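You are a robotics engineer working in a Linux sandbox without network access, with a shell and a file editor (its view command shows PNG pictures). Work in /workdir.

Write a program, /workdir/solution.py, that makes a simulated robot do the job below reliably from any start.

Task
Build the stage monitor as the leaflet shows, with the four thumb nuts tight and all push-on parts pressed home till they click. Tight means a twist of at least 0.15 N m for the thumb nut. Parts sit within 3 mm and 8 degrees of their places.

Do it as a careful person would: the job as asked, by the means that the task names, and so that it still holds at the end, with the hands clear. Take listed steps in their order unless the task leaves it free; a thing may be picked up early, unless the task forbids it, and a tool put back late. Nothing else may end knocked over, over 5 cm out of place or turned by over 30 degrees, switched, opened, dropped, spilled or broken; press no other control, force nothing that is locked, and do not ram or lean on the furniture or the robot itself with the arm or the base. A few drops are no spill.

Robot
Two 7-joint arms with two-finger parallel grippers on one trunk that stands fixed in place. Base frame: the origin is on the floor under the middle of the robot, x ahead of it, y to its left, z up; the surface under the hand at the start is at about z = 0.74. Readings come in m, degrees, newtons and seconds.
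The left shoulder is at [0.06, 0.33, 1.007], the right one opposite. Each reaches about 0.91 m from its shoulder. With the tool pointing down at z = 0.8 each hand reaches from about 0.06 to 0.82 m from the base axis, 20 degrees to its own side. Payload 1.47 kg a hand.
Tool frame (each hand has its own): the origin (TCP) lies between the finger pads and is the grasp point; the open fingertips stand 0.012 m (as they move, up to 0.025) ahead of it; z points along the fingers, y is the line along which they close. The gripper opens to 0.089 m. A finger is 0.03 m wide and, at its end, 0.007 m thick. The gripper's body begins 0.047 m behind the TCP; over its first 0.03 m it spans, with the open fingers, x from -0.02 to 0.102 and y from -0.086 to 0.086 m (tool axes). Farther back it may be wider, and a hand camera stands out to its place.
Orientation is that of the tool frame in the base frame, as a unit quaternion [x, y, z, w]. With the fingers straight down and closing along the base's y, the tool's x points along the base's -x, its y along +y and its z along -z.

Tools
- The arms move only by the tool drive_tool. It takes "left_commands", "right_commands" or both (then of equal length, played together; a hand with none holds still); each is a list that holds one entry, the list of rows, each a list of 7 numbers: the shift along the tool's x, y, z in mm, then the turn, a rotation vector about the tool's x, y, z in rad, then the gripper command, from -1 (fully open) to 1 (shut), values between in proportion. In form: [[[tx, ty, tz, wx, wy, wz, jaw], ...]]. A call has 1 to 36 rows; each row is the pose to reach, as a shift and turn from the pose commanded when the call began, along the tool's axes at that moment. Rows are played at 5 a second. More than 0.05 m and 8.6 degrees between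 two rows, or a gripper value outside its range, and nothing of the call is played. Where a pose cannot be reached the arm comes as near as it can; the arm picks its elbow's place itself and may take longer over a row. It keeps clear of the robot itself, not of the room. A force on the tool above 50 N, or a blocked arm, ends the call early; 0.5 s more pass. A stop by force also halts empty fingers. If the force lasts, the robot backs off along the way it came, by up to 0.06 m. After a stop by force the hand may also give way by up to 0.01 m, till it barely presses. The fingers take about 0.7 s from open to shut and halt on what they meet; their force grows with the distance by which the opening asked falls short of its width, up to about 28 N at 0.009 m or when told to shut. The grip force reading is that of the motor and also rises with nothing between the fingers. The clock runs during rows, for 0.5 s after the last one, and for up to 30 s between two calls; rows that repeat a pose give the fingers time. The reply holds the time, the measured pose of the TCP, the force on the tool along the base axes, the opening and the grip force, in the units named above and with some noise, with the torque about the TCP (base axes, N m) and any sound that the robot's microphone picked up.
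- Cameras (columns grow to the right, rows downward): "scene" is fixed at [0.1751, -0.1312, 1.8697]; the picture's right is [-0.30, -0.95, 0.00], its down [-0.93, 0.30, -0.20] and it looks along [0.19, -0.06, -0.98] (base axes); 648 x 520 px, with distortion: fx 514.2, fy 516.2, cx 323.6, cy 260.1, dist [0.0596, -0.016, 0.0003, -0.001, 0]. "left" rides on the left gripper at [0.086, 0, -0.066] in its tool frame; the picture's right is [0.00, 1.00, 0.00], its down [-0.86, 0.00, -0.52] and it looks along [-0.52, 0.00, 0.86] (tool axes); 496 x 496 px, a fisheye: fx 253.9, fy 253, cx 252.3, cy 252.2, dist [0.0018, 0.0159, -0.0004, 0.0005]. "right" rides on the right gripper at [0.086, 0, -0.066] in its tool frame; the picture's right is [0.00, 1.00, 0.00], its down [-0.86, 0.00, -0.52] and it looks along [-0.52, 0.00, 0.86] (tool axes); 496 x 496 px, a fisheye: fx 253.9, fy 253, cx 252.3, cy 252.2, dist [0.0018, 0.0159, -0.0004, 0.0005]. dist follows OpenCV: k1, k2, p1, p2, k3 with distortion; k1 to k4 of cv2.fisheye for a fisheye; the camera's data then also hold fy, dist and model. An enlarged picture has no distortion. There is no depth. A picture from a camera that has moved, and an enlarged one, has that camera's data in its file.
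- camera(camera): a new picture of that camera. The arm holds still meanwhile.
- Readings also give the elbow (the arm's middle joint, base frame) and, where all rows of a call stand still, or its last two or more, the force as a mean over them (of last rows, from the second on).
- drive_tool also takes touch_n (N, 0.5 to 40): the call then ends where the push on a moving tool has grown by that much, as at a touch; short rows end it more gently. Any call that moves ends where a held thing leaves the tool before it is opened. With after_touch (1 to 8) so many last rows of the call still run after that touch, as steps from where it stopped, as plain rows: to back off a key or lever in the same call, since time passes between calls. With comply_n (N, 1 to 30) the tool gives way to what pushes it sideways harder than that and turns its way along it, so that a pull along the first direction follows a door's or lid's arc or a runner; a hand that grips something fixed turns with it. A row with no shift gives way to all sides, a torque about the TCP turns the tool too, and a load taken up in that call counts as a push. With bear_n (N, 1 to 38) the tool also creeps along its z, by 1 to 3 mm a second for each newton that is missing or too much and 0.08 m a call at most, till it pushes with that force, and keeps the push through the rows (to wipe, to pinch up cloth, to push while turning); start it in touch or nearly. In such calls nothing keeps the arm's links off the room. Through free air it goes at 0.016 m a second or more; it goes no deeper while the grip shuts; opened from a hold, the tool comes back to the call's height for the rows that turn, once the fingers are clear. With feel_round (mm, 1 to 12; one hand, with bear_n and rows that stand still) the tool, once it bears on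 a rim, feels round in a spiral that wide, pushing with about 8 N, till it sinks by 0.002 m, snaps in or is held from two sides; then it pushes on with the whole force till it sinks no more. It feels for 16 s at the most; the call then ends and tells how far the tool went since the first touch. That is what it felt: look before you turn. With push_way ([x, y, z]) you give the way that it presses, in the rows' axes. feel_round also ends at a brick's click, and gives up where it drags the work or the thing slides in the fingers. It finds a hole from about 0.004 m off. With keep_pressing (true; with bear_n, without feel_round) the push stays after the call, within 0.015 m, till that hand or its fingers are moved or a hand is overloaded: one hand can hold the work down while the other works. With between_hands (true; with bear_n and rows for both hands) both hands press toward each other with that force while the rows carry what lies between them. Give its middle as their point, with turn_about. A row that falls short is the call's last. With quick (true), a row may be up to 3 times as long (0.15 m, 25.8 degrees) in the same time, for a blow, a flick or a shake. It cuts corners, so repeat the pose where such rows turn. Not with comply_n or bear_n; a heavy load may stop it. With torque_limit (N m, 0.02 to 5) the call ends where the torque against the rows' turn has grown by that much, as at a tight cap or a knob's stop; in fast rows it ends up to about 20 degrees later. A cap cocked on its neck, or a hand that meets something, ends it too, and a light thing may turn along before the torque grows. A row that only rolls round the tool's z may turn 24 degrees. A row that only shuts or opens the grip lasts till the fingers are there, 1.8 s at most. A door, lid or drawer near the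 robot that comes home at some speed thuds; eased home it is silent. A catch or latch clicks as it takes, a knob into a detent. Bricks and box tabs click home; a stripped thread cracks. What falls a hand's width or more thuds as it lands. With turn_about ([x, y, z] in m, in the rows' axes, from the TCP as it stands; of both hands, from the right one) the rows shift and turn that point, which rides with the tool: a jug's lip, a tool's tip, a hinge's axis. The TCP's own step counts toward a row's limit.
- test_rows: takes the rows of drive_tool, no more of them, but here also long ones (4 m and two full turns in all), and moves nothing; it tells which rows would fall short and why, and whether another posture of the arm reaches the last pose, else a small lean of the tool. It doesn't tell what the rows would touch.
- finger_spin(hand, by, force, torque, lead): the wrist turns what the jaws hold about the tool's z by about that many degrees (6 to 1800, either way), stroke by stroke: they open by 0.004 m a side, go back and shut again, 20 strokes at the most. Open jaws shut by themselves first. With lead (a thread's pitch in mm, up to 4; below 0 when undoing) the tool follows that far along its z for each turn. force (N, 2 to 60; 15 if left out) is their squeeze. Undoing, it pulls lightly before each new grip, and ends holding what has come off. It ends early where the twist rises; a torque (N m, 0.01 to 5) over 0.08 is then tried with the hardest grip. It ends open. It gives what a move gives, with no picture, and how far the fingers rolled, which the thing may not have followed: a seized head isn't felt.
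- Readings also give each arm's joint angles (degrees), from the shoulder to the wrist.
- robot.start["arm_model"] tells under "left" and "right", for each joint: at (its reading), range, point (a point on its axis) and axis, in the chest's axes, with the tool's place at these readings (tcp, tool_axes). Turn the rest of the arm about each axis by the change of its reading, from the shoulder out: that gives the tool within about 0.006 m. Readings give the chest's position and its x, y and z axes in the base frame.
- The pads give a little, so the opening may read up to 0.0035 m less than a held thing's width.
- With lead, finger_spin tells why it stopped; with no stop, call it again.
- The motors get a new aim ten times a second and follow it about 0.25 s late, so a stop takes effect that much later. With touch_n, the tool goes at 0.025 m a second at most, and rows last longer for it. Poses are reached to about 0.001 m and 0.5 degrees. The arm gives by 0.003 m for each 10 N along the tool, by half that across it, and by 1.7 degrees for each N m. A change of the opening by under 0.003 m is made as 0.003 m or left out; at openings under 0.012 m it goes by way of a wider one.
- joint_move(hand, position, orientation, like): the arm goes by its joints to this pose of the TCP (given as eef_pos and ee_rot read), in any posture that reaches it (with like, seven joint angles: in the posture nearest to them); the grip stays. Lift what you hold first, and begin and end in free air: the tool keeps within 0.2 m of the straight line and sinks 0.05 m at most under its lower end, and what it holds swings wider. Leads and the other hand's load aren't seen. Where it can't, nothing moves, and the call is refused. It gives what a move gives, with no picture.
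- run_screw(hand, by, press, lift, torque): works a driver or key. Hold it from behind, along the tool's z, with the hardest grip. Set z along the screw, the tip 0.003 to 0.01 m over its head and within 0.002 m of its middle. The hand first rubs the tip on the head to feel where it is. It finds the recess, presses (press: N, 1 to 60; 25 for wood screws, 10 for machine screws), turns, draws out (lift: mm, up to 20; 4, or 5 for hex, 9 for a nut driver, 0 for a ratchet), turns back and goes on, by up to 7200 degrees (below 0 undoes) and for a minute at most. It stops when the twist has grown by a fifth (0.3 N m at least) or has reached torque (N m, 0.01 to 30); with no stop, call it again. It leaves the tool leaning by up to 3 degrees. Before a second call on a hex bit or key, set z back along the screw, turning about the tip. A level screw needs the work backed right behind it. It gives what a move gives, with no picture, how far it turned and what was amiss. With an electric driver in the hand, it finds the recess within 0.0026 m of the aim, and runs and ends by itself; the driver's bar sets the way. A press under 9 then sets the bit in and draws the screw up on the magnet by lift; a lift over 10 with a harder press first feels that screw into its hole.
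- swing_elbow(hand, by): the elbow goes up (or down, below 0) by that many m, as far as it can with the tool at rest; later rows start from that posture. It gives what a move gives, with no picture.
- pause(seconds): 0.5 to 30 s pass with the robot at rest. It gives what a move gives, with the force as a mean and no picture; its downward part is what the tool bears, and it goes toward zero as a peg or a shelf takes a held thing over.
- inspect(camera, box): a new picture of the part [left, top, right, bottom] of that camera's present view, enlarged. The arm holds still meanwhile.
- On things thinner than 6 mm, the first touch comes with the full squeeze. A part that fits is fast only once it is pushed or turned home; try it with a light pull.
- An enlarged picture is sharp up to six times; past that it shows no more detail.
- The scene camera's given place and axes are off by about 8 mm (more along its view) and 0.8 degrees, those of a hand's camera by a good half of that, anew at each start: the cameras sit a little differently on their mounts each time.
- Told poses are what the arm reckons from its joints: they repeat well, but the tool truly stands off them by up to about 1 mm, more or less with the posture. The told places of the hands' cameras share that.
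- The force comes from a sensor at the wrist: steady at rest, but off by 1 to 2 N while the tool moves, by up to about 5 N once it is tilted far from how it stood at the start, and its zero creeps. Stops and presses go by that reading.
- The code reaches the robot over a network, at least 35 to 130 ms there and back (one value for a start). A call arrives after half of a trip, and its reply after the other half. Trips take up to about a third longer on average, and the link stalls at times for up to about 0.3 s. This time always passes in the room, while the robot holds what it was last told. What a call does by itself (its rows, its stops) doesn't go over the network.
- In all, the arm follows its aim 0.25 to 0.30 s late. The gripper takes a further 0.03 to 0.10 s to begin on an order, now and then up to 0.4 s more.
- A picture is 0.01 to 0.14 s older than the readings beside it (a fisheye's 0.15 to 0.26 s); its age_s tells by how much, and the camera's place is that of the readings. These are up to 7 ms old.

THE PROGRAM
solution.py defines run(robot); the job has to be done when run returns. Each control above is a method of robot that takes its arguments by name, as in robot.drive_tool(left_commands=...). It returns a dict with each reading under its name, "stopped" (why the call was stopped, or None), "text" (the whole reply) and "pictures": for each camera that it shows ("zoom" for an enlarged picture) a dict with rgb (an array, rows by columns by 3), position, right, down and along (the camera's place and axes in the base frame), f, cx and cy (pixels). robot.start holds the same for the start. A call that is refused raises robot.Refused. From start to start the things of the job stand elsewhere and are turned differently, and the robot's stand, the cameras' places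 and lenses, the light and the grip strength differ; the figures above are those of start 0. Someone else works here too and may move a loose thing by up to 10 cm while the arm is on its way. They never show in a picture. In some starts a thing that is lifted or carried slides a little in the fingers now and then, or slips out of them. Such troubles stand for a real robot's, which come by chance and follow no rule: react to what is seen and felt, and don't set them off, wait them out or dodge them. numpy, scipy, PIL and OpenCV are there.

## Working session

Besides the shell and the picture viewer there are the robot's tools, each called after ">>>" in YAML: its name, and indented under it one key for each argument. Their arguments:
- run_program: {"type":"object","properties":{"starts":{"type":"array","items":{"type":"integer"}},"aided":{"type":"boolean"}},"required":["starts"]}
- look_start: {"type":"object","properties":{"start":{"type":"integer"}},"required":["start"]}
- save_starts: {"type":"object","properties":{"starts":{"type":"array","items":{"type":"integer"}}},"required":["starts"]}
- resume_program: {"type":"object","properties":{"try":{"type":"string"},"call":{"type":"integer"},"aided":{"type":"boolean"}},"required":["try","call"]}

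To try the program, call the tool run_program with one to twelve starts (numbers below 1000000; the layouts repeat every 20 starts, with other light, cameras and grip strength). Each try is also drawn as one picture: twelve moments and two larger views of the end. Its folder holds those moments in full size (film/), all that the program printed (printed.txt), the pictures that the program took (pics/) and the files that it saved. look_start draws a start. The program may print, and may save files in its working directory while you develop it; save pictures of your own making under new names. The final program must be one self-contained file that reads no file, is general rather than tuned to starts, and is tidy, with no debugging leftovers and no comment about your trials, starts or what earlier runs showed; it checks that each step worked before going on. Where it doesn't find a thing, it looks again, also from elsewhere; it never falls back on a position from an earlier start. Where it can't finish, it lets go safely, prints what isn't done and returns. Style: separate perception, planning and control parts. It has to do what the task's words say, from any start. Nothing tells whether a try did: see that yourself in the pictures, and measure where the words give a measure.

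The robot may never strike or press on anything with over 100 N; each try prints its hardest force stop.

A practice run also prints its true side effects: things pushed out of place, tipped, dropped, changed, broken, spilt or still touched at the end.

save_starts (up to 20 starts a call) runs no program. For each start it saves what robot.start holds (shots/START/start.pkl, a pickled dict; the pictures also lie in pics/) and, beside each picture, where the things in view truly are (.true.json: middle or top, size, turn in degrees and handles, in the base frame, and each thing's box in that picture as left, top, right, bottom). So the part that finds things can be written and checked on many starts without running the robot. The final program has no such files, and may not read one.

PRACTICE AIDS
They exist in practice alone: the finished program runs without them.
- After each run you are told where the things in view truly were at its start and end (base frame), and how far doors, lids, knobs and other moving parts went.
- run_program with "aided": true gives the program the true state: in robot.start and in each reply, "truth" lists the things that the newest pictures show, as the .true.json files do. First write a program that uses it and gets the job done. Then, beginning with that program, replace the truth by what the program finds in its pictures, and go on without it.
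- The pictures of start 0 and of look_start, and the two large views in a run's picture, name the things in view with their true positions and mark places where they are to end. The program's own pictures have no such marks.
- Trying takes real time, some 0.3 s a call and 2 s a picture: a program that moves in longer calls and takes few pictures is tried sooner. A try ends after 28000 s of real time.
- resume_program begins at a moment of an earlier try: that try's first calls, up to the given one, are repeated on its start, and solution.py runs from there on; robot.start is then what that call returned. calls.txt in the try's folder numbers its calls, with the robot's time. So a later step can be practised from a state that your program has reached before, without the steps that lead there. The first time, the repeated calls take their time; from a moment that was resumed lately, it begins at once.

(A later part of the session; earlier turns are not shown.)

>>> run_program:
  starts: [222,223,227,231,235,238]
  aided: true

```text
start 222: the program ran to its end; ended at 1978 s after 725 calls; force stops 0; side effects: none; picture: runs/028_start222/film.png
truly, at the start (base frame, m): woofer gasket middle [0.344, 0.143, 0.755], turned -89.0 degrees; yellow-cone woofer middle [0.496, 0.145, 0.782], turned -89.0 degrees; dome tweeter middle [0.537, -0.445, 0.763], turned -90.0 degrees; port tube middle [0.483, -0.486, 0.763], turned -33.0 degrees; port tube middle [0.537, -0.6, 0.774], turned -90.0 degrees; thumb nut middle [0.38, -0.43, 0.751], turned -90.0 degrees; thumb nut middle [0.312, -0.532, 0.751], turned 14.0 degrees; thumb nut middle [0.416, -0.625, 0.751], turned 155.0 degrees; thumb nut middle [0.44, -0.519, 0.751], turned -137.0 degrees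; tweeter horn middle [0.455, -0.445, 0.757], turned -90.0 degrees; guard bar middle [0.507, 0.238, 0.752], turned 91.0 degrees; guard bar middle [0.466, 0.004, 0.771], turned -89.0 degrees; rubber bumper middle [0.322, -0.443, 0.753], turned -134.0 degrees; rubber bumper middle [0.31, -0.486, 0.753], turned -90.0 degrees; rubber bumper middle [0.449, -0.566, 0.753], turned 157.0 degrees; rubber bumper middle [0.487, -0.612, 0.753], turned -119.0 degrees
truly, at the end (base frame, m): woofer gasket middle [0.441, -0.144, 0.842], turned -180.0 degrees; yellow-cone woofer middle [0.44, -0.144, 0.836], turned -90.0 degrees; dome tweeter middle [0.537, -0.445, 0.763], turned -90.0 degrees; port tube middle [0.483, -0.486, 0.764], turned -33.0 degrees; port tube middle [0.537, -0.6, 0.774], turned -90.0 degrees; thumb nut middle [0.395, -0.19, 0.854], turned -87.0 degrees; thumb nut middle [0.485, -0.099, 0.854], turned 15.0 degrees; thumb nut middle [0.485, -0.19, 0.854], turned -120.0 degrees; thumb nut middle [0.395, -0.099, 0.854], turned -72.0 degrees; tweeter horn middle [0.455, -0.445, 0.757], turned -90.0 degrees; guard bar middle [0.44, -0.167, 0.852], turned -90.0 degrees; guard bar middle [0.441, -0.045, 0.763], turned 91.0 degrees; rubber bumper middle [0.322, -0.443, 0.753], turned -134.0 degrees; rubber bumper middle [0.31, -0.486, 0.753], turned -90.0 degrees; rubber bumper middle [0.449, -0.566, 0.753], turned 157.0 degrees; rubber bumper middle [0.487, -0.612, 0.753], turned -119.0 degrees

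start 223: the program ran to its end; ended at 1925 s after 653 calls; force stops 0; side effects: none; picture: runs/028_start223/film.png
truly, at the start (base frame, m): woofer gasket middle [0.41, 0.151, 0.755], turned -94.0 degrees; yellow-cone woofer middle [0.561, 0.142, 0.782], turned -94.0 degrees; dome tweeter middle [0.587, -0.445, 0.763], turned -90.0 degrees; port tube middle [0.603, -0.529, 0.764], turned 153.0 degrees; port tube middle [0.587, -0.6, 0.774], turned -90.0 degrees; thumb nut middle [0.43, -0.43, 0.751], turned -90.0 degrees; thumb nut middle [0.43, -0.486, 0.751], turned -90.0 degrees; thumb nut middle [0.457, -0.551, 0.751], turned 100.0 degrees; thumb nut middle [0.43, -0.598, 0.751], turned -90.0 degrees; tweeter horn middle [0.482, -0.456, 0.757], turned -91.0 degrees; guard bar middle [0.524, 0.046, 0.771], turned -94.0 degrees; guard bar middle [0.522, 0.004, 0.771], turned -94.0 degrees; rubber bumper middle [0.455, -0.667, 0.748], turned -13.0 degrees; rubber bumper middle [0.375, -0.472, 0.753], turned -41.0 degrees; rubber bumper middle [0.402, -0.547, 0.753], turned 3.0 degrees; rubber bumper middle [0.357, -0.566, 0.753], turned 10.0 degrees
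truly, at the end (base frame, m): woofer gasket middle [0.488, -0.139, 0.842], turned -89.0 degrees; yellow-cone woofer middle [0.487, -0.138, 0.836], turned -89.0 degrees; dome tweeter middle [0.587, -0.445, 0.763], turned -90.0 degrees; port tube middle [0.603, -0.529, 0.764], turned 153.0 degrees; port tube middle [0.587, -0.6, 0.774], turned -90.0 degrees; thumb nut middle [0.533, -0.183, 0.854], turned -39.0 degrees; thumb nut middle [0.443, -0.185, 0.854], turned -29.0 degrees; thumb nut middle [0.532, -0.093, 0.854], turned 98.0 degrees; thumb nut middle [0.441, -0.094, 0.854], turned 3.0 degrees; tweeter horn middle [0.482, -0.456, 0.757], turned -91.0 degrees; guard bar middle [0.447, 0.063, 0.757], turned -77.0 degrees; guard bar middle [0.497, -0.016, 0.752], turned 87.0 degrees; rubber bumper middle [0.455, -0.667, 0.748], turned -13.0 degrees; rubber bumper middle [0.375, -0.472, 0.753], turned -40.0 degrees; rubber bumper middle [0.402, -0.547, 0.753], turned 4.0 degrees; rubber bumper middle [0.357, -0.566, 0.753], turned 10.0 degrees

start 227: the program ran to its end; ended at 1633 s after 585 calls; force stops 0; side effects: none; picture: runs/028_start227/film.png
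truly, at the start (base frame, m): woofer gasket middle [0.459, 0.063, 0.755], turned -95.0 degrees; yellow-cone woofer middle [0.61, 0.049, 0.782], turned -95.0 degrees; dome tweeter middle [0.637, -0.545, 0.763], turned -90.0 degrees; port tube middle [0.637, -0.625, 0.774], turned -90.0 degrees; port tube middle [0.663, -0.695, 0.764], turned 86.0 degrees; thumb nut middle [0.446, -0.767, 0.746], turned 42.0 degrees; thumb nut middle [0.396, -0.653, 0.751], turned -132.0 degrees; thumb nut middle [0.591, -0.602, 0.751], turned 172.0 degrees; thumb nut middle [0.596, -0.705, 0.751], turned -114.0 degrees; tweeter horn middle [0.555, -0.545, 0.757], turned -90.0 degrees; guard bar middle [0.57, -0.046, 0.771], turned -95.0 degrees; guard bar middle [0.566, -0.088, 0.771], turned -95.0 degrees; rubber bumper middle [0.41, -0.53, 0.753], turned -90.0 degrees; rubber bumper middle [0.42, -0.582, 0.753], turned -157.0 degrees; rubber bumper middle [0.463, -0.684, 0.753], turned 134.0 degrees; rubber bumper middle [0.519, -0.606, 0.753], turned -171.0 degrees
truly, at the end (base frame, m): woofer gasket middle [0.54, -0.245, 0.842], turned -90.0 degrees; yellow-cone woofer middle [0.54, -0.244, 0.836], turned -90.0 degrees; dome tweeter middle [0.637, -0.545, 0.763], turned -90.0 degrees; port tube middle [0.637, -0.625, 0.774], turned -90.0 degrees; port tube middle [0.666, -0.695, 0.763], turned 30.0 degrees; thumb nut middle [0.495, -0.289, 0.854], turned 142.0 degrees; thumb nut middle [0.586, -0.199, 0.854], turned -146.0 degrees; thumb nut middle [0.586, -0.289, 0.854], turned -139.0 degrees; thumb nut middle [0.495, -0.198, 0.854], turned -30.0 degrees; tweeter horn middle [0.555, -0.545, 0.757], turned -90.0 degrees; guard bar middle [0.54, -0.267, 0.852], turned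 -90.0 degrees; guard bar middle [0.54, -0.221, 0.852], turned -90.0 degrees; rubber bumper middle [0.41, -0.53, 0.753], turned -90.0 degrees; rubber bumper middle [0.42, -0.582, 0.753], turned -157.0 degrees; rubber bumper middle [0.463, -0.684, 0.753], turned 134.0 degrees; rubber bumper middle [0.519, -0.606, 0.753], turned -171.0 degrees

start 231: the program ran to its end; ended at 1548 s after 531 calls; force stops 0; side effects: none; picture: runs/028_start231/film.png
truly, at the start (base frame, m): woofer gasket middle [0.349, 0.21, 0.755], turned -96.0 degrees; yellow-cone woofer middle [0.5, 0.195, 0.782], turned -96.0 degrees; dome tweeter middle [0.537, -0.395, 0.763], turned -90.0 degrees; port tube middle [0.545, -0.489, 0.764], turned 5.0 degrees; port tube middle [0.537, -0.55, 0.774], turned -90.0 degrees; thumb nut middle [0.285, -0.431, 0.751], turned -80.0 degrees; thumb nut middle [0.386, -0.505, 0.751], turned -118.0 degrees; thumb nut middle [0.333, -0.532, 0.751], turned -57.0 degrees; thumb nut middle [0.488, -0.498, 0.751], turned 123.0 degrees; tweeter horn middle [0.386, -0.406, 0.757], turned 21.0 degrees; guard bar middle [0.46, 0.101, 0.771], turned -96.0 degrees; guard bar middle [0.456, 0.059, 0.771], turned -96.0 degrees; rubber bumper middle [0.305, -0.39, 0.753], turned 90.0 degrees; rubber bumper middle [0.337, -0.616, 0.748], turned -87.0 degrees; rubber bumper middle [0.331, -0.474, 0.753], turned 73.0 degrees; rubber bumper middle [0.433, -0.504, 0.753], turned -21.0 degrees
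truly, at the end (base frame, m): woofer gasket middle [0.433, -0.099, 0.842], turned -180.0 degrees; yellow-cone woofer middle [0.432, -0.1, 0.836], turned -90.0 degrees; dome tweeter middle [0.537, -0.395, 0.763], turned -90.0 degrees; port tube middle [0.548, -0.511, 0.764], turned -76.0 degrees; port tube middle [0.537, -0.55, 0.774], turned -90.0 degrees; thumb nut middle [0.478, -0.144, 0.854], turned -95.0 degrees; thumb nut middle [0.387, -0.145, 0.854], turned -23.0 degrees; thumb nut middle [0.477, -0.054, 0.854], turned -53.0 degrees; thumb nut middle [0.387, -0.054, 0.854], turned -130.0 degrees; guard bar middle [0.432, -0.122, 0.852], turned -90.0 degrees; guard bar middle [0.432, -0.076, 0.852], turned -90.0 degrees; rubber bumper middle [0.337, -0.616, 0.748], turned -87.0 degrees; rubber bumper middle [0.331, -0.474, 0.753], turned 73.0 degrees; rubber bumper middle [0.433, -0.504, 0.753], turned -21.0 degrees; level knob middle [0.422, -0.564, 0.753], turned -144.0 degrees; red fuse middle [0.287, -0.469, 0.754], turned 134.0 degrees

start 235: the program ran to its end; ended at 1844 s after 700 calls; force stops 0; side effects: none; picture: runs/028_start235/film.png
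truly, at the start (base frame, m): woofer gasket middle [0.343, 0.06, 0.755], turned -94.0 degrees; yellow-cone woofer middle [0.495, 0.048, 0.782], turned -94.0 degrees; dome tweeter middle [0.537, -0.545, 0.763], turned -90.0 degrees; port tube middle [0.639, -0.735, 0.759], turned -18.0 degrees; port tube middle [0.496, -0.721, 0.767], turned 93.0 degrees; thumb nut middle [0.367, -0.536, 0.751], turned 143.0 degrees; thumb nut middle [0.414, -0.724, 0.751], turned -23.0 degrees; thumb nut middle [0.398, -0.669, 0.751], turned -103.0 degrees; thumb nut middle [0.347, -0.711, 0.751], turned -69.0 degrees; tweeter horn middle [0.455, -0.545, 0.757], turned -90.0 degrees; guard bar middle [0.456, -0.047, 0.771], turned -94.0 degrees; guard bar middle [0.453, -0.089, 0.771], turned -94.0 degrees; rubber bumper middle [0.301, -0.56, 0.753], turned 160.0 degrees; rubber bumper middle [0.344, -0.579, 0.753], turned -25.0 degrees; rubber bumper middle [0.342, -0.65, 0.753], turned -152.0 degrees; rubber bumper middle [0.41, -0.614, 0.753], turned -112.0 degrees
truly, at the end (base frame, m): woofer gasket middle [0.439, -0.243, 0.842], turned -89.0 degrees; yellow-cone woofer middle [0.439, -0.242, 0.836], turned -90.0 degrees; dome tweeter middle [0.537, -0.545, 0.763], turned -90.0 degrees; port tube middle [0.639, -0.735, 0.759], turned -18.0 degrees; port tube middle [0.496, -0.721, 0.767], turned 93.0 degrees; thumb nut middle [0.394, -0.288, 0.854], turned 144.0 degrees; thumb nut middle [0.485, -0.288, 0.854], turned -31.0 degrees; thumb nut middle [0.485, -0.197, 0.854], turned -21.0 degrees; thumb nut middle [0.394, -0.198, 0.854], turned 55.0 degrees; guard bar middle [0.439, -0.22, 0.852], turned 90.0 degrees; guard bar middle [0.44, -0.266, 0.852], turned 90.0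 degrees; rubber bumper middle [0.301, -0.56, 0.753], turned 160.0 degrees; rubber bumper middle [0.344, -0.579, 0.753], turned -25.0 degrees; rubber bumper middle [0.342, -0.65, 0.753], turned -152.0 degrees; rubber bumper middle [0.41, -0.614, 0.753], turned -112.0 degrees; level knob middle [0.483, -0.613, 0.753], turned 35.0 degrees

start 238: the program ran to its end; ended at 1741 s after 652 calls; force stops 0; side effects: none; picture: runs/028_start238/film.png
truly, at the start (base frame, m): woofer gasket middle [0.393, 0.082, 0.755], turned -90.0 degrees; yellow-cone woofer middle [0.563, 0.091, 0.782], turned 44.0 degrees; dome tweeter middle [0.587, -0.495, 0.763], turned -90.0 degrees; port tube middle [0.597, -0.555, 0.764], turned 142.0 degrees; port tube middle [0.563, -0.642, 0.764], turned 10.0 degrees; thumb nut middle [0.427, -0.522, 0.751], turned -50.0 degrees; thumb nut middle [0.647, -0.638, 0.746], turned -172.0 degrees; thumb nut middle [0.398, -0.58, 0.751], turned 38.0 degrees; thumb nut middle [0.459, -0.638, 0.751], turned -117.0 degrees; tweeter horn middle [0.505, -0.495, 0.757], turned -90.0 degrees; guard bar middle [0.514, -0.015, 0.771], turned -90.0 degrees; guard bar middle [0.515, -0.057, 0.771], turned -90.0 degrees; rubber bumper middle [0.383, -0.478, 0.753], turned -130.0 degrees; rubber bumper middle [0.339, -0.514, 0.753], turned -65.0 degrees; rubber bumper middle [0.331, -0.595, 0.753], turned -161.0 degrees; rubber bumper middle [0.61, -0.648, 0.753], turned -1.0 degrees
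truly, at the end (base frame, m): woofer gasket middle [0.486, -0.197, 0.842], turned -179.0 degrees; yellow-cone woofer middle [0.486, -0.197, 0.836], turned 1.0 degrees; dome tweeter middle [0.587, -0.495, 0.763], turned -90.0 degrees; port tube middle [0.597, -0.555, 0.764], turned 142.0 degrees; port tube middle [0.563, -0.642, 0.764], turned 10.0 degrees; thumb nut middle [0.442, -0.243, 0.854], turned -56.0 degrees; thumb nut middle [0.532, -0.241, 0.854], turned -167.0 degrees; thumb nut middle [0.53, -0.15, 0.854], turned 35.0 degrees; thumb nut middle [0.44, -0.152, 0.854], turned -4.0 degrees; tweeter horn middle [0.505, -0.495, 0.757], turned -90.0 degrees; guard bar middle [0.486, -0.219, 0.852], turned 91.0 degrees; guard bar middle [0.485, -0.173, 0.852], turned 91.0 degrees; rubber bumper middle [0.383, -0.478, 0.753], turned -130.0 degrees; rubber bumper middle [0.339, -0.514, 0.753], turned -65.0 degrees; rubber bumper middle [0.331, -0.595, 0.753], turned -161.0 degrees; rubber bumper middle [0.61, -0.648, 0.753], turned -1.0 degrees
```

```bash
cd /workdir; ls runs | tail -12; cat /tmp/s.sh; RUN=028 bash /tmp/s.sh 222 223 | cut -c1-220 | tail -120
```

```text
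026_start218
026_start219
027_start221
027_start224
027_start232
027_start236
028_start222
028_start223
028_start227
028_start231
028_start235
028_start238
for s in "$@"; do echo "--- $s"; grep -a '^# ' runs/${RUN}_start$s/log.txt | awk '/==== guard bar/{f=1} f' | grep -a 'DROPPED\|study\|PICK\|>>\|STEP\|ALL ROUND\|BUG\|OUT OF\|SETDOWN\|wall\|SHOVE' | grep -av 'on purpose' | sed 's/guard bar //g; s/^# //' | cut -c1-150; done
--- 222
PICK l [467 4 771] t0 c0.6(g0.2 p0.0 u0.3) gap20 h1/0 t0/0 lift0.0
DROPPED [458 -53 884] t0 s1.00 row 3 y 196 gap 0.0
study [443 -52 763] t0 s0.64 [410, 417] -> [440 -30 781] t15 s0.61 | ['[441 -48 761] t166 s0.69'] 8.1s
PICK l [440 -30 781] t15 c1.5(g0.8 p0.3 u0.3) gap20 h1/0 t15/0 lift0.0
>> guard bar: the fingers did not close on it
study [451 -59 756] t128 s0.52 [482, 489] -> [449 -37 880] t15 s0.55 | ['[447 -40 873] t15 s0.55'] 10.2s
study [509 -132 851] t71 s0.37 [499, 503, 507] -> [536 -118 871] t20 s0.29 | ['[537 -146 883] t19 s0.28'] 17.1s
study [446 -61 751] t71 s0.43 [553, 560] -> [446 -33 882] t1 s0.52 | ['[442 -35 874] t1 s0.49'] 11.4s
study [371 -132 851] t71 s0.42 [570, 574, 578] -> [357 -135 863] t13 s0.36 | ['[355 -144 857] t162 s0.41'] 15.5s
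study [371 -132 851] t70 s0.38 [582, 586, 590] -> [357 -135 864] t13 s0.38 | ['[355 -144 857] t162 s0.42'] 16.0s
ALL ROUND
study [670 -89 751] t71 s0.51 [606, 616, 620] -> [677 -114 748] t81 s0.48 | ['[677 -113 755] t113 s0.48'] 21.9s
study [384 143 762] t130 s0.55 [645, 649, 653] -> [388 137 764] t48 s0.32 | ['[381 125 768] t6 s0.28'] 13.1s
study [331 142 756] t112 s0.50 [657, 661, 665] -> [354 145 751] t82 s0.30 | ['[321 141 759] t37 s0.27'] 15.0s
>> guard bar: out of time
PICK l [507 238 751] t111 c0.0(g0.8 p3.3 u0.0) gap20 h-179/0 t0/45 lift0.0
STEP OK 844
OUT OF TIME
>> Not done: the at (0, 85) mm on the cabinet is not fitted.
wall 3448 sim 1978 calls 725
--- 223
PICK l [524 45 771] t0 c0.7(g0.2 p0.0 u0.4) gap20 h-4/1 t0/0 lift0.0
DROPPED [511 -30 872] t0 s1.00 row 4 y 194 gap 0.0
study [444 37 756] t71 s0.53 [401, 405, 409] -> [444 37 757] t63 s0.77 | ['[444 35 764] t123 s0.57'] 16.5s
PICK l [521 3 771] t0 c1.4(g0.2 p0.6 u0.5) gap20 h176/-179 t0/0 lift0.0
DROPPED [511 -51 886] t0 s1.00 row 4 y 172 gap 0.0
study [496 -22 751] t72 s0.70 [455, 459, 466] -> [496 -26 760] t136 s0.80 | ['[504 -33 765] t159 s0.66'] 18.5s
PICK l [444 37 757] t63 c0.0(g0.8 p0.3 u0.0) gap20 h13/0 t0/45 lift0.0
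>> guard bar: the fingers did not close on it
study [443 38 756] t66 s0.79 [504, 508, 512] -> [444 37 757] t62 s0.79 | ['[442 39 763] t85 s0.56'] 20.2s
PICK l [444 37 757] t62 c0.0(g0.0 p0.8 u0.0) gap20 h12/0 t0/45 lift0.0
>> guard bar: the fingers did not close on it
SETDOWN [439.2 57.3 746.2]
study [444 39 756] t64 s0.83 [570, 574, 578] -> [444 38 757] t60 s0.80 | ['[442 40 764] t84 s0.56'] 22.5s
PICK l [444 38 757] t60 c0.0(g0.8 p0.3 u0.0) gap20 h12/0 t0/45 lift0.0
>> guard bar: the fingers did not close on it
study [444 38 756] t65 s0.79 [616, 620, 624] -> [444 38 757] t60 s0.77 | ['[444 37 764] t121 s0.57'] 20.1s
PICK l [444 38 757] t60 c0.0(g0.8 p0.2 u0.0) gap16 h12/0 t0/45 lift0.0
>> guard bar: the fingers did not close on it
>> guard bar: out of time
SHOVE yellow tray [482 99 749] t0 s0.47 [-10. 108.  32.]
>> guard bar: out of time
>> guard bar: it is nowhere to be seen
>> guard bar: it is nowhere to be seen
STEP FAILED 785
>> Not done: the at (0, 39) mm on the cabinet is not fitted.
>> Not done: the at (0, 85) mm on the cabinet is not fitted.
wall 3340 sim 1922 calls 653
```

```bash
cd /workdir; grep -a '^# ' runs/028_start223/log.txt | awk '/==== guard bar/{f=1} f' | cut -c1-200 | sed -n 1,140p
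```

```text
# ==== guard bar (0, 39, -11) call 340 t 1138
# PICK l [524 45 771] t0 c0.7(g0.2 p0.0 u0.4) gap20 h-4/1 t0/0 lift0.0
# sight guard bar [347] s0.73 [-0.0 0.2 0.1] [0.0 -0.0 -0.0] at [523.5 45.5 770.9] t0
# sight guard bar [347, 352] s0.77 [0.2 0.1 0.1] [0.1 0.0 0.0] at [523.7 45.6 771.1] t0
#    feel 5 short -0.0 side [0.2 -0.0] 
# DROPPED guard bar [511 -30 872] t0 s1.00 row 4 y 194 gap 0.0
# >> guard bar: dropped on purpose
# LETGO guard bar [511 -30 872] t0 s1.00 above aim 20.1
# ==== guard bar (0, 39, -11) call 358 t 1168
# admit guard bar [521 3 771] t0 s0.91
# admit guard bar [521 3 771] t0 s0.91
# study guard bar [444 37 756] t71 s0.53 [401, 405, 409] -> guard bar [444 37 757] t63 s0.77 | ['guard bar [444 35 764] t123 s0.57'] 16.5s
# admit guard bar [444 37 757] t63 s0.77
# search [0.51 -0.03 0.74] 81s missing [] weak []
# PICK l [521 3 771] t0 c1.4(g0.2 p0.6 u0.5) gap20 h176/-179 t0/0 lift0.0
# sight guard bar [414] s0.90 [1.4 -0.2 -0.1] [-0.1 -0.0 -0.4] at [522.0 3.3 770.8] t0
# sight guard bar [414, 419] s0.91 [0.3 0.0 -0.4] [-0.0 0.2 -0.0] at [522.3 3.3 770.4] t0
#    feel 5 short -0.1 side [0.3 -0.1] 
# DROPPED guard bar [511 -51 886] t0 s1.00 row 4 y 172 gap 0.0
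# >> guard bar: dropped on purpose
# LETGO guard bar [511 -51 886] t0 s1.00 above aim 34.4
# ==== guard bar (0, 39, -11) call 425 t 1327
# study guard bar [496 -22 751] t72 s0.70 [455, 459, 466] -> guard bar [496 -26 760] t136 s0.80 | ['guard bar [504 -33 765] t159 s0.66'] 18.5s
# admit guard bar [496 -26 760] t136 s0.80
# search [0.51 -0.05 0.84] 92s missing [] weak []
# PICK l [444 37 757] t63 c0.0(g0.8 p0.3 u0.0) gap20 h13/0 t0/45 lift0.0
# sight guard bar [471] s0.83 [-0.2 0.7 -0.3] [-1.3 -0.0 -0.0] at [443.4 37.5 756.7] t61
# sight guard bar [471, 476] s0.83 [-0.0 0.1 0.3] [0.1 -0.2 -0.1] at [443.4 37.6 757.0] t62
#    feel 5 short 0.1 side [-0.1 0.0] 
# >> guard bar: the fingers did not close on it
# ==== guard bar (0, 39, -11) call 480 t 1464
# study guard bar [443 38 756] t66 s0.79 [504, 508, 512] -> guard bar [444 37 757] t62 s0.79 | ['guard bar [442 39 763] t85 s0.56'] 20.2s
# admit guard bar [444 37 757] t62 s0.79
# search [0.44 0.04 0.74] 82s missing [] weak []
# PICK l [444 37 757] t62 c0.0(g0.0 p0.8 u0.0) gap20 h12/0 t0/45 lift0.0
# sight guard bar [517] s0.80 [0.2 -0.2 -0.2] [-1.1 0.3 -0.0] at [443.8 37.2 756.8] t61
# sight guard bar [517, 522] s0.83 [-0.0 0.0 0.2] [-0.2 -0.1 -0.1] at [443.7 37.2 756.9] t61
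#    feel 5 short -0.1 side [0.3 -0.5] 
# sight_load guard bar [528] s0.56 [-0.3 0.2 0.0] [1.0 0.2 -0.0] at [398.0 -8.5 949.3] t17
# hand_over guard bar [534] s0.52 [-0.1 -1.4 0.5] [1.5 -0.1 0.1] at [397.9 -9.0 949.0] t16
#    feel 5 short 0.1 side [0.1 0.2] 
# hand_over guard bar [534, 538] s0.52 [-0.1 0.0 1.1] [0.1 -0.4 -0.0] at [398.3 -8.8 948.1] t16
#    feel 5 short 0.3 side [-0.3 0.2] 
# >> guard bar: the fingers did not close on it
# SETDOWN [439.2 57.3 746.2]
#    feel 4 short 4.2 side [0.5 -0.6] T
# LETGO guard bar [444 37 757] t62 s1.00 above aim -181.7
# ==== guard bar (0, 39, -11) call 548 t 1633
# study guard bar [444 39 756] t64 s0.83 [570, 574, 578] -> guard bar [444 38 757] t60 s0.80 | ['guard bar [442 40 764] t84 s0.56'] 22.5s
# admit guard bar [444 38 757] t60 s0.80
# search [0.44 0.04 0.74] 85s missing [] weak []
# PICK l [444 38 757] t60 c0.0(g0.8 p0.3 u0.0) gap20 h12/0 t0/45 lift0.0
# sight guard bar [583] s0.85 [0.1 0.3 -0.2] [0.9 0.6 -0.1] at [443.8 38.3 756.9] t61
# sight guard bar [583, 588] s0.88 [-0.0 0.1 0.1] [0.9 0.1 -0.1] at [443.8 38.4 757.1] t62
#    feel 5 short -0.4 side [-0.4 -0.1] 
# >> guard bar: the fingers did not close on it
# ==== guard bar (0, 39, -11) call 592 t 1760
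# study guard bar [444 38 756] t65 s0.79 [616, 620, 624] -> guard bar [444 38 757] t60 s0.77 | ['guard bar [444 37 764] t121 s0.57'] 20.1s
# admit guard bar [444 38 757] t60 s0.77
# search [0.44 0.04 0.74] 83s missing [] weak []
# PICK l [444 38 757] t60 c0.0(g0.8 p0.2 u0.0) gap16 h12/0 t0/45 lift0.0
# sight guard bar [629] s0.80 [0.0 0.4 -0.1] [0.2 0.9 -0.1] at [443.7 38.5 757.4] t61
# sight guard bar [629, 634] s0.84 [-0.1 -0.2 -0.4] [1.1 -0.1 -0.0] at [443.6 38.2 756.9] t62
#    feel 5 short 0.4 side [0.2 0.3] 
# >> guard bar: the fingers did not close on it
# ==== guard bar (0, 39, -11) call 638 t 1886
# >> guard bar: out of time
# ==== guard bar (0, 39, -11) call 642 t 1895
# SHOVE yellow tray [482 99 749] t0 s0.47 [-10. 108.  32.]
# >> guard bar: out of time
# ==== guard bar (0, 39, -11) call 653 t 1922
# >> guard bar: it is nowhere to be seen
# ==== guard bar (0, 39, -11) call 653 t 1922
# >> guard bar: it is nowhere to be seen
# STEP FAILED guard bar 785
# >> Not done: the guard bar at (0, 39) mm on the cabinet is not fitted.
# >> Not done: the guard bar at (0, 85) mm on the cabinet is not fitted.
# wall 3340 sim 1922 calls 653
```

```bash
cd /workdir; cat src/d2_plan.py
```

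```text
class Relief:
    """The height of everything on the table, on a grid of millimetres."""

    CORNER, SHAPE = np.array([0.0, -1.0]), (1500, 1000)
    MARGIN_COSTS = {1: 3.0, 3: 1.0, 5: 0.3, 9: 0.0}  # of passing things so many mm away

    def __init__(self, pieces):
        heights = np.full(self.SHAPE, TABLE, np.float32)
        for piece in sorted(pieces, key=lambda piece: piece[:, 2].max()):
            hull = cv2.convexHull(np.int32((piece[:, :2] - self.CORNER) / MM * 16))
            cv2.fillConvexPoly(heights, hull, float(piece[:, 2].max()), shift=4)
        self.heights = heights
        discs = [cv2.getStructuringElement(cv2.MORPH_ELLIPSE, (2 * margin + 1,) * 2)
                 for margin in self.MARGIN_COSTS]
        self.widened = [cv2.dilate(heights, disc) for disc in discs]

    def cells(self, points):
        cells = np.rint((points[..., :2] - self.CORNER) / MM).astype(int)
        columns, rows = np.moveaxis(cells, -1, 0)
        return np.clip(rows, 0, self.SHAPE[0] - 1), np.clip(columns, 0, self.SHAPE[1] - 1)

    def lifts(self, poses, shape):
        """For each margin and pose, how far the shape must be lifted to be clear of everything."""
        points = np.array([pose(shape) for pose in poses])
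        cells = self.cells(points)
        return np.array([(heights[cells] - points[..., 2]).max(1) for heights in self.widened])

    def room(self, level):
        """For each cell, how far it is from anything that stands higher than the level."""
        return cv2.distanceTransform(np.uint8(self.heights < level + 2 * MM), cv2.DIST_L2, 5) * MM

    def free_spot(self, tray):
        """The point of a tray's floor that is farthest from everything in it."""
        points = tray.pose(block(range(-110, 61, 5), range(-90, 91, 5), (5,)))
        return points[self.room(TRAY_FLOOR)[self.cells(points)].argmax()]


def skin(pieces, spacing):
    """Points all over the surfaces of convex pieces, about that far apart."""
    points = []
    for piece in pieces:
        for a, b, c in piece[ConvexHull(piece, qhull_options="QJ").simplices]:
            n = int(np.linalg.norm([b - a, c - b, a - c], axis=1).max() / spacing) + 1
            points += [a + (b - a) * i / n + (c - a) * j / n
                       for i in range(n + 1) for j in range(n + 1 - i)]
    points = np.array(points)
    return points[np.unique(np.rint(points / spacing * 1.5), axis=0, return_index=True)[1]]


@cache
def hand_shape(*gaps):
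    """Points on the hand with its fingers at each of the openings."""
    fingers = [finger_pieces(gap) for gap in gaps]
    return np.vstack([skin(HAND_BODY, 0.018), *(skin(pieces[4:], 0.012) for pieces in fingers),
                      *(skin(pieces[:4], 0.007) for pieces in fingers),
                      *(piece for pieces in fingers for piece in pieces)])


@dataclass
class Grip:
    """A way to hold a thing, in the thing's frame."""
    axes: np.ndarray  # of the tool
    hold: np.ndarray  # the point on which the pads close
    width: float  # of the thing there
    depth: float  # how far the fingertips reach past the hold
    offset: float = 0.0  # of the hold from the middle of the pads
    spare: float = 10 * MM  # how much wider than the thing the fingers come and go
    cost: float = 0.0
    give: float = 4.5 * MM  # how much less than the width the opening may read
    head_on: bool = False  # the fingers come along their length, not straight down

    @property
    def on_pad(self):
        """The hold in the tool's frame."""
        return np.array([self.offset, 0, fingertip(self.width) - self.depth])

    @cached_property
    def tool(self):
        return Pose(self.hold - self.axes @ self.on_pad, self.axes)

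    @property
    def gap(self):
        return self.width + self.spare


@dataclass
class Stance:
    """A place for the tool of one side, which has to stay higher by lift to be clear."""
    side: str
    tool: Pose
    joints: np.ndarray
    lift: float
    cost: float

    def travel(self, other):
        """The cost of going from here to the other stance."""
        return abs(self.joints - other.joints).max() / 400


@dataclass
class Move:
    """A way for one hand to take a thing from one place to another."""
    thing: Thing
    grip: Grip
    pick: Stance
    put: Stance
    cost: float

    @property
    def hold(self):
        """The point on which the pads close, in the thing's frame."""
        return self.thing.pose.local(self.pick.tool(self.grip.on_pad))

    @property
    def aim(self):
        """The thing's pose at the end."""
        return self.put.tool @ self.pick.tool.inverse() @ self.thing.pose


def cheapest_first(choices):
    return sorted(choices, key=lambda choice: choice.cost)


PAD_OFFSETS, SPARES = (0, 4, -4, 8, -8, 11, -11), (10, 6)  # mm


def grips(thing):
    """The ways to hold a thing as it lies in which it can be fitted."""
    kind, found = thing.kind, []
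    lying = 45 < thing.tilt < 135 and not kind.circle
    base = 90 if lying else 0 if thing.tilt < 90 else 180
    for heading, lean, offset, deeper, spare in itertools.product(
            kind.headings, (0, 12, -12, 18, -18, 25, -25, 40, 55), PAD_OFFSETS,
            (0, 4, -2) if lying else (0, -2.5, -4.7), SPARES):
        cost = (abs(lean) / (80 if lying else 12) + (offset / 11) ** 2 * (0.6 if lying else 1.5)
                + (0.1 if deeper > 0 else deeper ** 2 / (5 if kind is GASKET else 10))
                + (10 - spare) * 0.2)
        found.append(Grip(facing(heading, base + lean), np.array(kind.hold) * MM, kind.width,
                          kind.depth + deeper * MM, offset * MM, spare * MM, cost))
    return cheapest_first(found)


def end_grips(thing):
    """The ways to pinch a round thing that lies on its side from end to end."""
    kind = thing.kind
    if kind.symmetry or not 45 < thing.tilt < 135:
        return []
    return [Grip(facing(0, roll=roll), kind.middle, 2 * kind.middle[2], depth * MM, offset * MM,
                 spare * MM, 1.5 + (4.5 - depth) / 2 + (offset / 11) ** 2 + (10 - spare) * 0.2)
            for roll in (90, -90) for depth in (4.5, 3, 1.5, 0)
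            for offset in PAD_OFFSETS for spare in SPARES]


def flat_grips(bar):
    """The ways to take a lying bar from above, with its legs toward the tool's -y."""
    axes = facing(bar.pose.heading)
    axes = bar.pose.R.T @ (axes if axes[:, 1] @ bar.pose.axis > 0 else turn_z(180) @ axes)
    return [Grip(axes, np.array([along * np.sign(axes[0, 0]), 0, BAR.hold[2]]) * MM, BAR.width,
                 depth * MM, 0, spare * MM,
                 abs(along - 22) / 25 + (7 - depth) / 4 + (10 - spare) * 0.2)
            for along in (22, 32, 42, -22, -32, -42) for depth in (7, 4, 2.5) for spare in SPARES]


def bow_grips(bar):
    """The ways to take a bar by its bow, however it lies, also where there is hardly room."""
    return [Grip(bar.pose.R.T @ facing(bar.pose.heading + heading, roll=roll),
                 np.array([along, 0, BAR.hold[2]]) * MM, BAR.width, depth * MM, 0, spare * MM,
                 (along / 60) ** 2 + (7 - depth) ** 2 / 8 + (10 - spare) * 0.2)
            for heading, roll, along, depth, spare in itertools.product(
                (0, 180), (0, 10, -10, 22, -22, 35, -35), range(-48, 49, 3), (7, 4.5, 3),
                (*SPARES, 3))]


@cache
def leg_grips():
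    """The ways to pinch one leg of a bar, closing about along the bar, that clear its bow."""
    def clears_bow(grip):
        x, _, z = grip.tool.local(block((50, 62), (0,), (41,))).T / MM
        return np.hypot(np.maximum(abs(x) - 15, 0),
                        np.maximum(z - fingertip(grip.width) / MM, 0)).min() > 7

    ways = [Grip(facing(heading + skew, tilt), np.array([72, 0, along]) * MM, 14 * MM, depth * MM,
                 offset * MM, 8 * MM,
                 2.5 + abs(skew) / 20 + (offset / 9) ** 2 + (7 - depth) ** 2 / 8, give=8 * MM)
            for heading, skew, tilt, along, offset, depth in itertools.product(
                (90, -90), (0, 15, -15, 30, -30), range(40, 321, 8), (12, 20, 27),
                (0, 6, -6, 10, -10, 12, -12), (7, 4.5, 2.5))]
    return list(filter(clears_bow, ways))


def alike(kind, pose):
    """The poses that the kind's symmetry makes the same as this one."""
    if not kind.symmetry and abs(pose.axis[2]) < 0.9:
        level = unit(np.cross(UP, pose.axis))
        pose = Pose(pose.p, np.transpose([level, np.cross(pose.axis, level), pose.axis]))
    return [pose @ Pose(R=turn_z(angle)) for angle in range(0, 360, kind.symmetry or 15)]


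def stances(arm, relief, tools, shape, leeway=0.0, slant=0.12):
    """Those of the tool's poses in which the shape is clear, if lifted by leeway at most.

    slant is the sine of the steepest closing line that is allowed.
    """
    tools = [tool for tool in tools if abs(tool.R[2, 1]) < slant and tool.axis[2] < 0.2]
    if not tools:
        return []
    lifts = np.maximum(relief.lifts(tools, shape) + 0.8 * MM, 0)
    costs = np.array([*Relief.MARGIN_COSTS.values()])[:, None] + lifts / max(leeway, MM)
    costs[lifts > leeway] = np.inf
    clear = [(tool, lifts[costs[:, k].argmin(), k], costs[:, k].min())
             for k, tool in enumerate(tools) if np.isfinite(costs[:, k].min())]
    if not clear:
        return []
    joints, strain = arm.postures([tool.shifted(UP * rise)
                                   for rise in (0, 0.07) for tool, _, _ in clear])
    strain = strain.reshape(2, -1).max(0)
    strain[~(abs(joints[:len(clear), 6] - joints[len(clear):, 6]) < 60)] = np.inf
    return [Stance(arm.side, tool, q, lift, cost + load)
            for (tool, lift, cost), q, load in zip(clear, joints, strain) if np.isfinite(load)]


def sight_line(grip):
    """Points between the camera and a thing that is about to be gripped, in the tool's frame."""
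    return np.linspace(grip.on_pad, LENS - (0, 0, 0.025), 16)[3:]


def arch_over(heights):
    """The lowest heights that are nowhere under the given ones and have no dip."""
    count = len(heights)
    corners = ConvexHull(np.r_[np.c_[np.arange(count), heights], [[0, 0], [count - 1, 0]]]).vertices
    corners = np.sort(corners[corners < count])
    return np.interp(np.arange(count), corners, heights[corners])


class Planner:
    """Chooses hands, grips and ways that keep clear of what the bench is known to hold."""

    def __init__(self, arms, bench):
        self.arms, self.bench = arms, bench
        self.chance, self.daring = np.random.default_rng(0), 0.0

    def whim(self):
        """A random cost that grows with daring, so that a failed way is not tried over and over."""
        return self.daring * self.chance.random()

    def sides(self, point):
        """The hands in the order of their nearness to a point, each with a cost for using it."""
        across = self.bench.cabinet.local(point)[1]
        near, far = ("left", "right") if across > 0 else ("right", "left")
        return {near: 0.0, far: 2.0} if abs(across) < 0.22 and point[0] > 0.34 else {near: 0.0}

    def picks(self, thing, ways, relief):
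        """Yields each of the grips, in order, with its cost and stances for each hand that can."""
        kind, poses = thing.kind, alike(thing.kind, thing.pose)
        for grip in cheapest_first(ways):
            shape = np.vstack([hand_shape(grip.width, grip.gap), sight_line(grip)])
            free_to_level = not kind.symmetry and abs(grip.axes[2, 1]) < 0.5
            for side, cost in self.sides(thing.middle).items():
                found = stances(self.arms[side], relief, [pose @ grip.tool for pose in poses],
                                shape, 1.2 * MM, slant=0.12 if free_to_level else 0.6)
                yield grip, [replace(pick, cost=pick.cost + cost + self.whim()) for pick in found]

    def move(self, thing, picks, goal, leeway, relief, bound):
        """The cheapest way, at less cost than bound, to take the thing to the goal in one grip."""
        found = None
        for grip, choices in picks:
            if grip.cost > bound - 0.3:
                break
            if not choices:
                continue
            tools = [pose @ grip.tool for pose in alike(thing.kind, goal)]
            for put in stances(self.arms[choices[0].side], relief, tools,
                               hand_shape(grip.width, grip.gap), leeway,
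                               slant=0.6 if grip.head_on else 0.12):
                put.cost += self.whim()
                for pick in choices:
                    cost = grip.cost + pick.cost + put.cost + pick.travel(put)
                    if cost < bound:
                        found, bound = Move(thing, grip, pick, put, cost), cost
        return found

    def to_seat(self, things, seat):
        """The best way to take one of the things straight to the seat, or None."""
        found, bound = None, 8 + 3 * self.daring
        for thing in things:
            relief = Relief(self.bench.pieces(without=thing))
            picks = self.picks(thing, grips(thing), relief)
            if move := self.move(thing, picks, seat, thing.kind.leeway, relief, bound):
                found, bound = move, move.cost
        return found

    def free_spots(self, kind, relief):
        """The freest point of each tray, first of the one that the kind comes in."""
        trays = sorted(self.bench.trays.values(),
                       key=lambda tray: tray.kind is not TRAYS[kind.side])
        return map(relief.free_spot, trays)

    def detour(self, thing, seat):
        """A move to a free spot from which the thing is easier to take to its seat, or None.

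        A thing that is upside down may need two of these.
        """
        kind, found, bound = thing.kind, None, np.inf
        relief = Relief(self.bench.pieces(without=thing))
        rests = [(tilt, lift) for tilt, lift in (*kind.rests, *kind.tumbles)
                 if not lift and (tilt == 0 or 65 < tilt < 100)]
        ways = grips(thing) + end_grips(thing)
        picks = [(grip, choices) for grip, choices in self.picks(thing, ways, relief) if choices]
        # Leaning pads reach lower than a small part does, so that one may have to fall a little.
        leeway = (12 if kind.size < 0.02 and thing.tilt > 135 else 3) * MM
        for spot in self.free_spots(kind, relief):
            for rest in rests:
                poses = list(resting_poses(kind, rest, spot))
                for pose in poses[::len(poses) // 8 or 1]:
                    laid = Thing(kind, pose)
                    first = self.move(thing, picks, pose, leeway, relief,
                                      min(bound, 12 + 3 * self.daring))
                    second = first and self.move(laid, self.picks(laid, grips(laid), relief), seat,
                                                 kind.leeway, relief, min(bound - first.cost, 6))
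                    if second:
                        found, bound = first, first.cost + second.cost
                    elif thing.tilt > 135:
                        found = found or first
            if found:
                break
        return found

    def rescue(self, thing):
        """A move that takes a round thing out of a tight corner to a free spot, or None.

        It is taken like a ball, from any side, and may turn as the fingers shut.
        """
        if thing.kind is BAR:
            return self.rescue_bar(thing)
        kind, relief = thing.kind, Relief(self.bench.pieces(without=thing))
        ball, width = Thing(kind, Pose(thing.middle - kind.middle)), 2 * kind.size
        ways = [replace(grip, hold=kind.middle, width=width, give=width - 6 * MM)
                for grip in grips(ball)]
        for spot in () if kind.symmetry else self.free_spots(kind, relief):
            goal = ball.pose.shifted(spot - thing.foot)
            if move := self.move(ball, self.picks(ball, ways, relief), goal, 6 * MM, relief, 15):
                return replace(move, thing=thing)
        return None

    def rescue_bar(self, bar):
        """A move that takes a bar in any way and lays it on a free spot, best flat; or None."""
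        relief = Relief(self.bench.pieces(without=bar))
        ways = [replace(grip, cost=grip.cost + lean / 30, head_on=True)
                for grip in bow_grips(bar) + leg_grips()
                if (lean := angle_between(bar.pose.R @ grip.tool.axis, -UP)) < 50]
        picks = ((grip, choices) for grip, choices in self.picks(bar, ways, relief) if choices)
        picks = list(itertools.islice(picks, 20))
        flattest_first = (94, 70, 120, 45, 145, 20, 170)
        for spot, tilt in itertools.product(self.free_spots(BAR, relief), flattest_first):
            for goal in list(resting_poses(BAR, (tilt, 0), spot, self.bench.cabinet.heading))[::4]:
                move = self.move(bar, picks, goal, 0.012, relief, 15)
                if move and angle_between(move.put.tool.axis, -UP) < 45:
                    return move
        return None

    def shove(self, thing):
        """A stance and a way to push a tray off a thing between it and the cabinet; or None.

        The shut fingers stand in the tray, at its far rim.
        """
        along, across, height = self.bench.cabinet.local(thing.middle)
        side, outward = ("left", 1) if across > 0 else ("right", -1)
        tray = self.bench.trays.get(TRAYS[side])
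        if not (tray and side not in self.bench.shoved
                and abs(along) < 0.13 and abs(across) < 0.21 and height < -0.04):
            return None
        outward *= np.sign(tray.pose.R[:, 1] @ self.bench.cabinet.R[:, 1])
        tips = tray.pose(block(range(-60, 61, 10), (108 * outward,), (7.5,)))
        tools = [Pose(tip + UP * fingertip(0), facing(tray.pose.heading + heading))
                 for tip in tips for heading in (0, 180)]
        found = stances(self.arms[side], Relief(self.bench.pieces()), tools, hand_shape(0))
        stance = min(found, default=None,
                     key=lambda stance: stance.cost + abs(tray.pose.local(stance.tool.p)[0]) / 0.02)
        return stance and (stance, outward * tray.pose.R[:, 1])

    def free_stance(self, side, tool):
        joints, strain = self.arms[side].postures([tool])
        return Stance(side, tool, joints[0], 0, strain[0])

    def relay(self, bar, seat):
        """Two moves for a lying bar: one hand holds it up, the other takes it to its seat."""
        relief = Relief(self.bench.pieces(without=bar))
        giver = next(iter(self.sides(bar.middle)))
        taker, heading = ("right", 0) if giver == "left" else ("left", 180)
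        offer = self.free_stance(giver, Pose(MEETING, facing(heading, roll=-45)))
        for grip in sorted(flat_grips(bar), key=lambda grip: grip.cost + self.whim()):
            picks = stances(self.arms[giver], relief, [bar.pose @ grip.tool],
                            hand_shape(BAR.width, grip.gap), (0.5 + self.daring) * MM)
            if not picks:
                continue
            offered = Thing(BAR, offer.tool @ grip.tool.inverse())
            hold = np.array(BAR.hold) * (-np.sign(grip.hold[0]), 1, 1) * MM
            other = Grip(facing(180 if grip.axes[0, 0] > 0 else 0), hold, BAR.width, BAR.depth)
            take = self.free_stance(taker, offered.pose @ other.tool)
            tools = [pose @ other.tool for pose in alike(BAR, seat)]
            puts = stances(self.arms[taker], relief, tools, hand_shape(BAR.width, other.gap),
                           BAR.leeway)
            if puts and np.isfinite(offer.cost + take.cost):
                put = min(puts, key=lambda put: put.cost + take.travel(put))
                return Move(bar, grip, picks[0], offer, 0), Move(offered, other, take, put, 0)
        return None

    def spare_place(self, side, thing, held):
        """A free spot for a thing as it is held, and the arm's joint angles above that."""
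        spot = Relief(self.bench.pieces()).free_spot(self.bench.trays[TRAYS[side]])
        pose = thing.pose.shifted(spot - thing.foot)
        return pose, self.gate(side, pose @ held.inverse(), 0)[1]

    def pressing(self, kind, place, side):
        """The best stance with the fingertips on a part that is home; that side is preferred."""
        seat, relief = self.bench.seat(place), Relief(self.bench.pieces())
        top = seat(UP * kind.corners[:, 2].max()) + UP * fingertip(kind.press_gap)
        tools = [Pose(top, facing(seat.heading + heading)) for heading in range(0, 360, 15)]
        shape = hand_shape(kind.press_gap) - (0, 0, MM)
        found = [stance for arm in self.arms.values()
                 for stance in stances(arm, relief, tools, shape)]
        if not found:
            raise Mishap("the fingers cannot get onto it")

        def cost(stance):
            may_roll_off = kind is BAR and abs(stance.tool.R[:, 0] @ seat.R[:, 0]) > 0.75
            return stance.cost + 1.5 * (stance.side != side) + 3 * may_roll_off + self.whim()

        return min(found, key=cost)

    def route(self, side, start, joints, goal, goal_joints, shape):
        """Poses that carry the shape from start to goal, low but clear of everything between.

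        The way bows toward the shoulder as far as the arm's reach needs.
        """
        arm = self.arms[side]
        count = 3 * int(max(np.linalg.norm(goal.p - start.p) / 0.03,
                            np.linalg.norm(goal_joints - joints) / 6) + 2) + 1
        postures = np.linspace(joints, goal_joints, count)
        turns = arm.forward(postures)[1]
        turns[[0, -1]] = start.R, goal.R
        relief = Relief([piece for piece in self.bench.pieces() if piece[:, 2].max() < 1.1])
        bulge = np.outer(np.sin(np.linspace(0, np.pi, count)), arm.inward(goal.p))

        def bowed(bow):
            places = np.linspace(start.p, goal.p, count) + bow * bulge
            lifts = relief.lifts(list(map(Pose, places, turns)), shape)[-1] + 0.018
            places[:, 2] = arch_over(places[:, 2] + np.maximum(lifts, 0))
            return places[::3]

        def shortfalls(places):
            return np.isinf(arm.strain(arm.solve(places, turns[::3], postures[::3]))).sum()

        places = bowed(0)
        if shortfalls(places):
            places = min(map(bowed, np.arange(0, 0.17, 0.04)), key=shortfalls)
        corners = [start, *map(Pose, places, turns[::3]), goal]
        return [pose for a, b in zip(corners, corners[1:]) for pose in line(a, b, 0.04)]

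    def gate(self, side, pose, gap):
        """A reachable pose like this one, high enough to swing to, and its joint angles."""
        arm = self.arms[side]
        pose = pose.shifted(UP * max(SWING_HEIGHT - pose(hand_shape(gap))[:, 2].min(), 0))
        inward = arm.inward(pose.p)
        found = arm.easiest([pose.shifted(inward * step) for step in np.arange(0, 0.2, 0.025)])
        if found is None:
            raise Mishap(f"the {side} hand cannot get there")
        return found

    def parking(self, side):
        """The poses and joint angles by which a hand gets out of the other one's way.

        It is drawn in first and turned outward only then, so that it sweeps no wide arc.
        """
        arm, middle = self.arms[side], self.bench.cabinet.p[1] if self.bench.cabinet else -0.2
        drawn_in = Pose((0.3, middle - 0.43 * arm.mirror, 1.05), facing(180))
        pose, joints = self.gate(side, drawn_in, 0)
        angle = PARKING_ANGLE + arm.mirror * bearing(pose.p - arm.shoulder)
        if angle < 5:
            return [(pose, joints)]
        turned = np.r_[joints[0] - angle, joints[1:]]
        (place,), (axes,), _, _ = arm.forward(turned[None])
        return [(pose, joints), (Pose(place, axes), turned)]

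    def vantage(self, side, target, heading, height):
        """A pose that looks down on the target, leaning if need be, and its joints; or None."""
        arm, R = self.arms[side], facing(heading)
        axis = np.cross(UP, arm.inward(target))
        leans = [turn(axis * np.radians(lean)) for lean in range(0, 41, 8)]
        poses = [Pose(target, lean @ R) @ Pose((-0.02, 0, (target[2] - height) / lean[2, 2]))
                 for lean in leans]
        lifts = Relief(self.bench.pieces()).lifts(poses, hand_shape(0, FULL_GAP))[-1]
        return arm.easiest([pose for pose, lift in zip(poses, lifts) if lift < -0.03])
```

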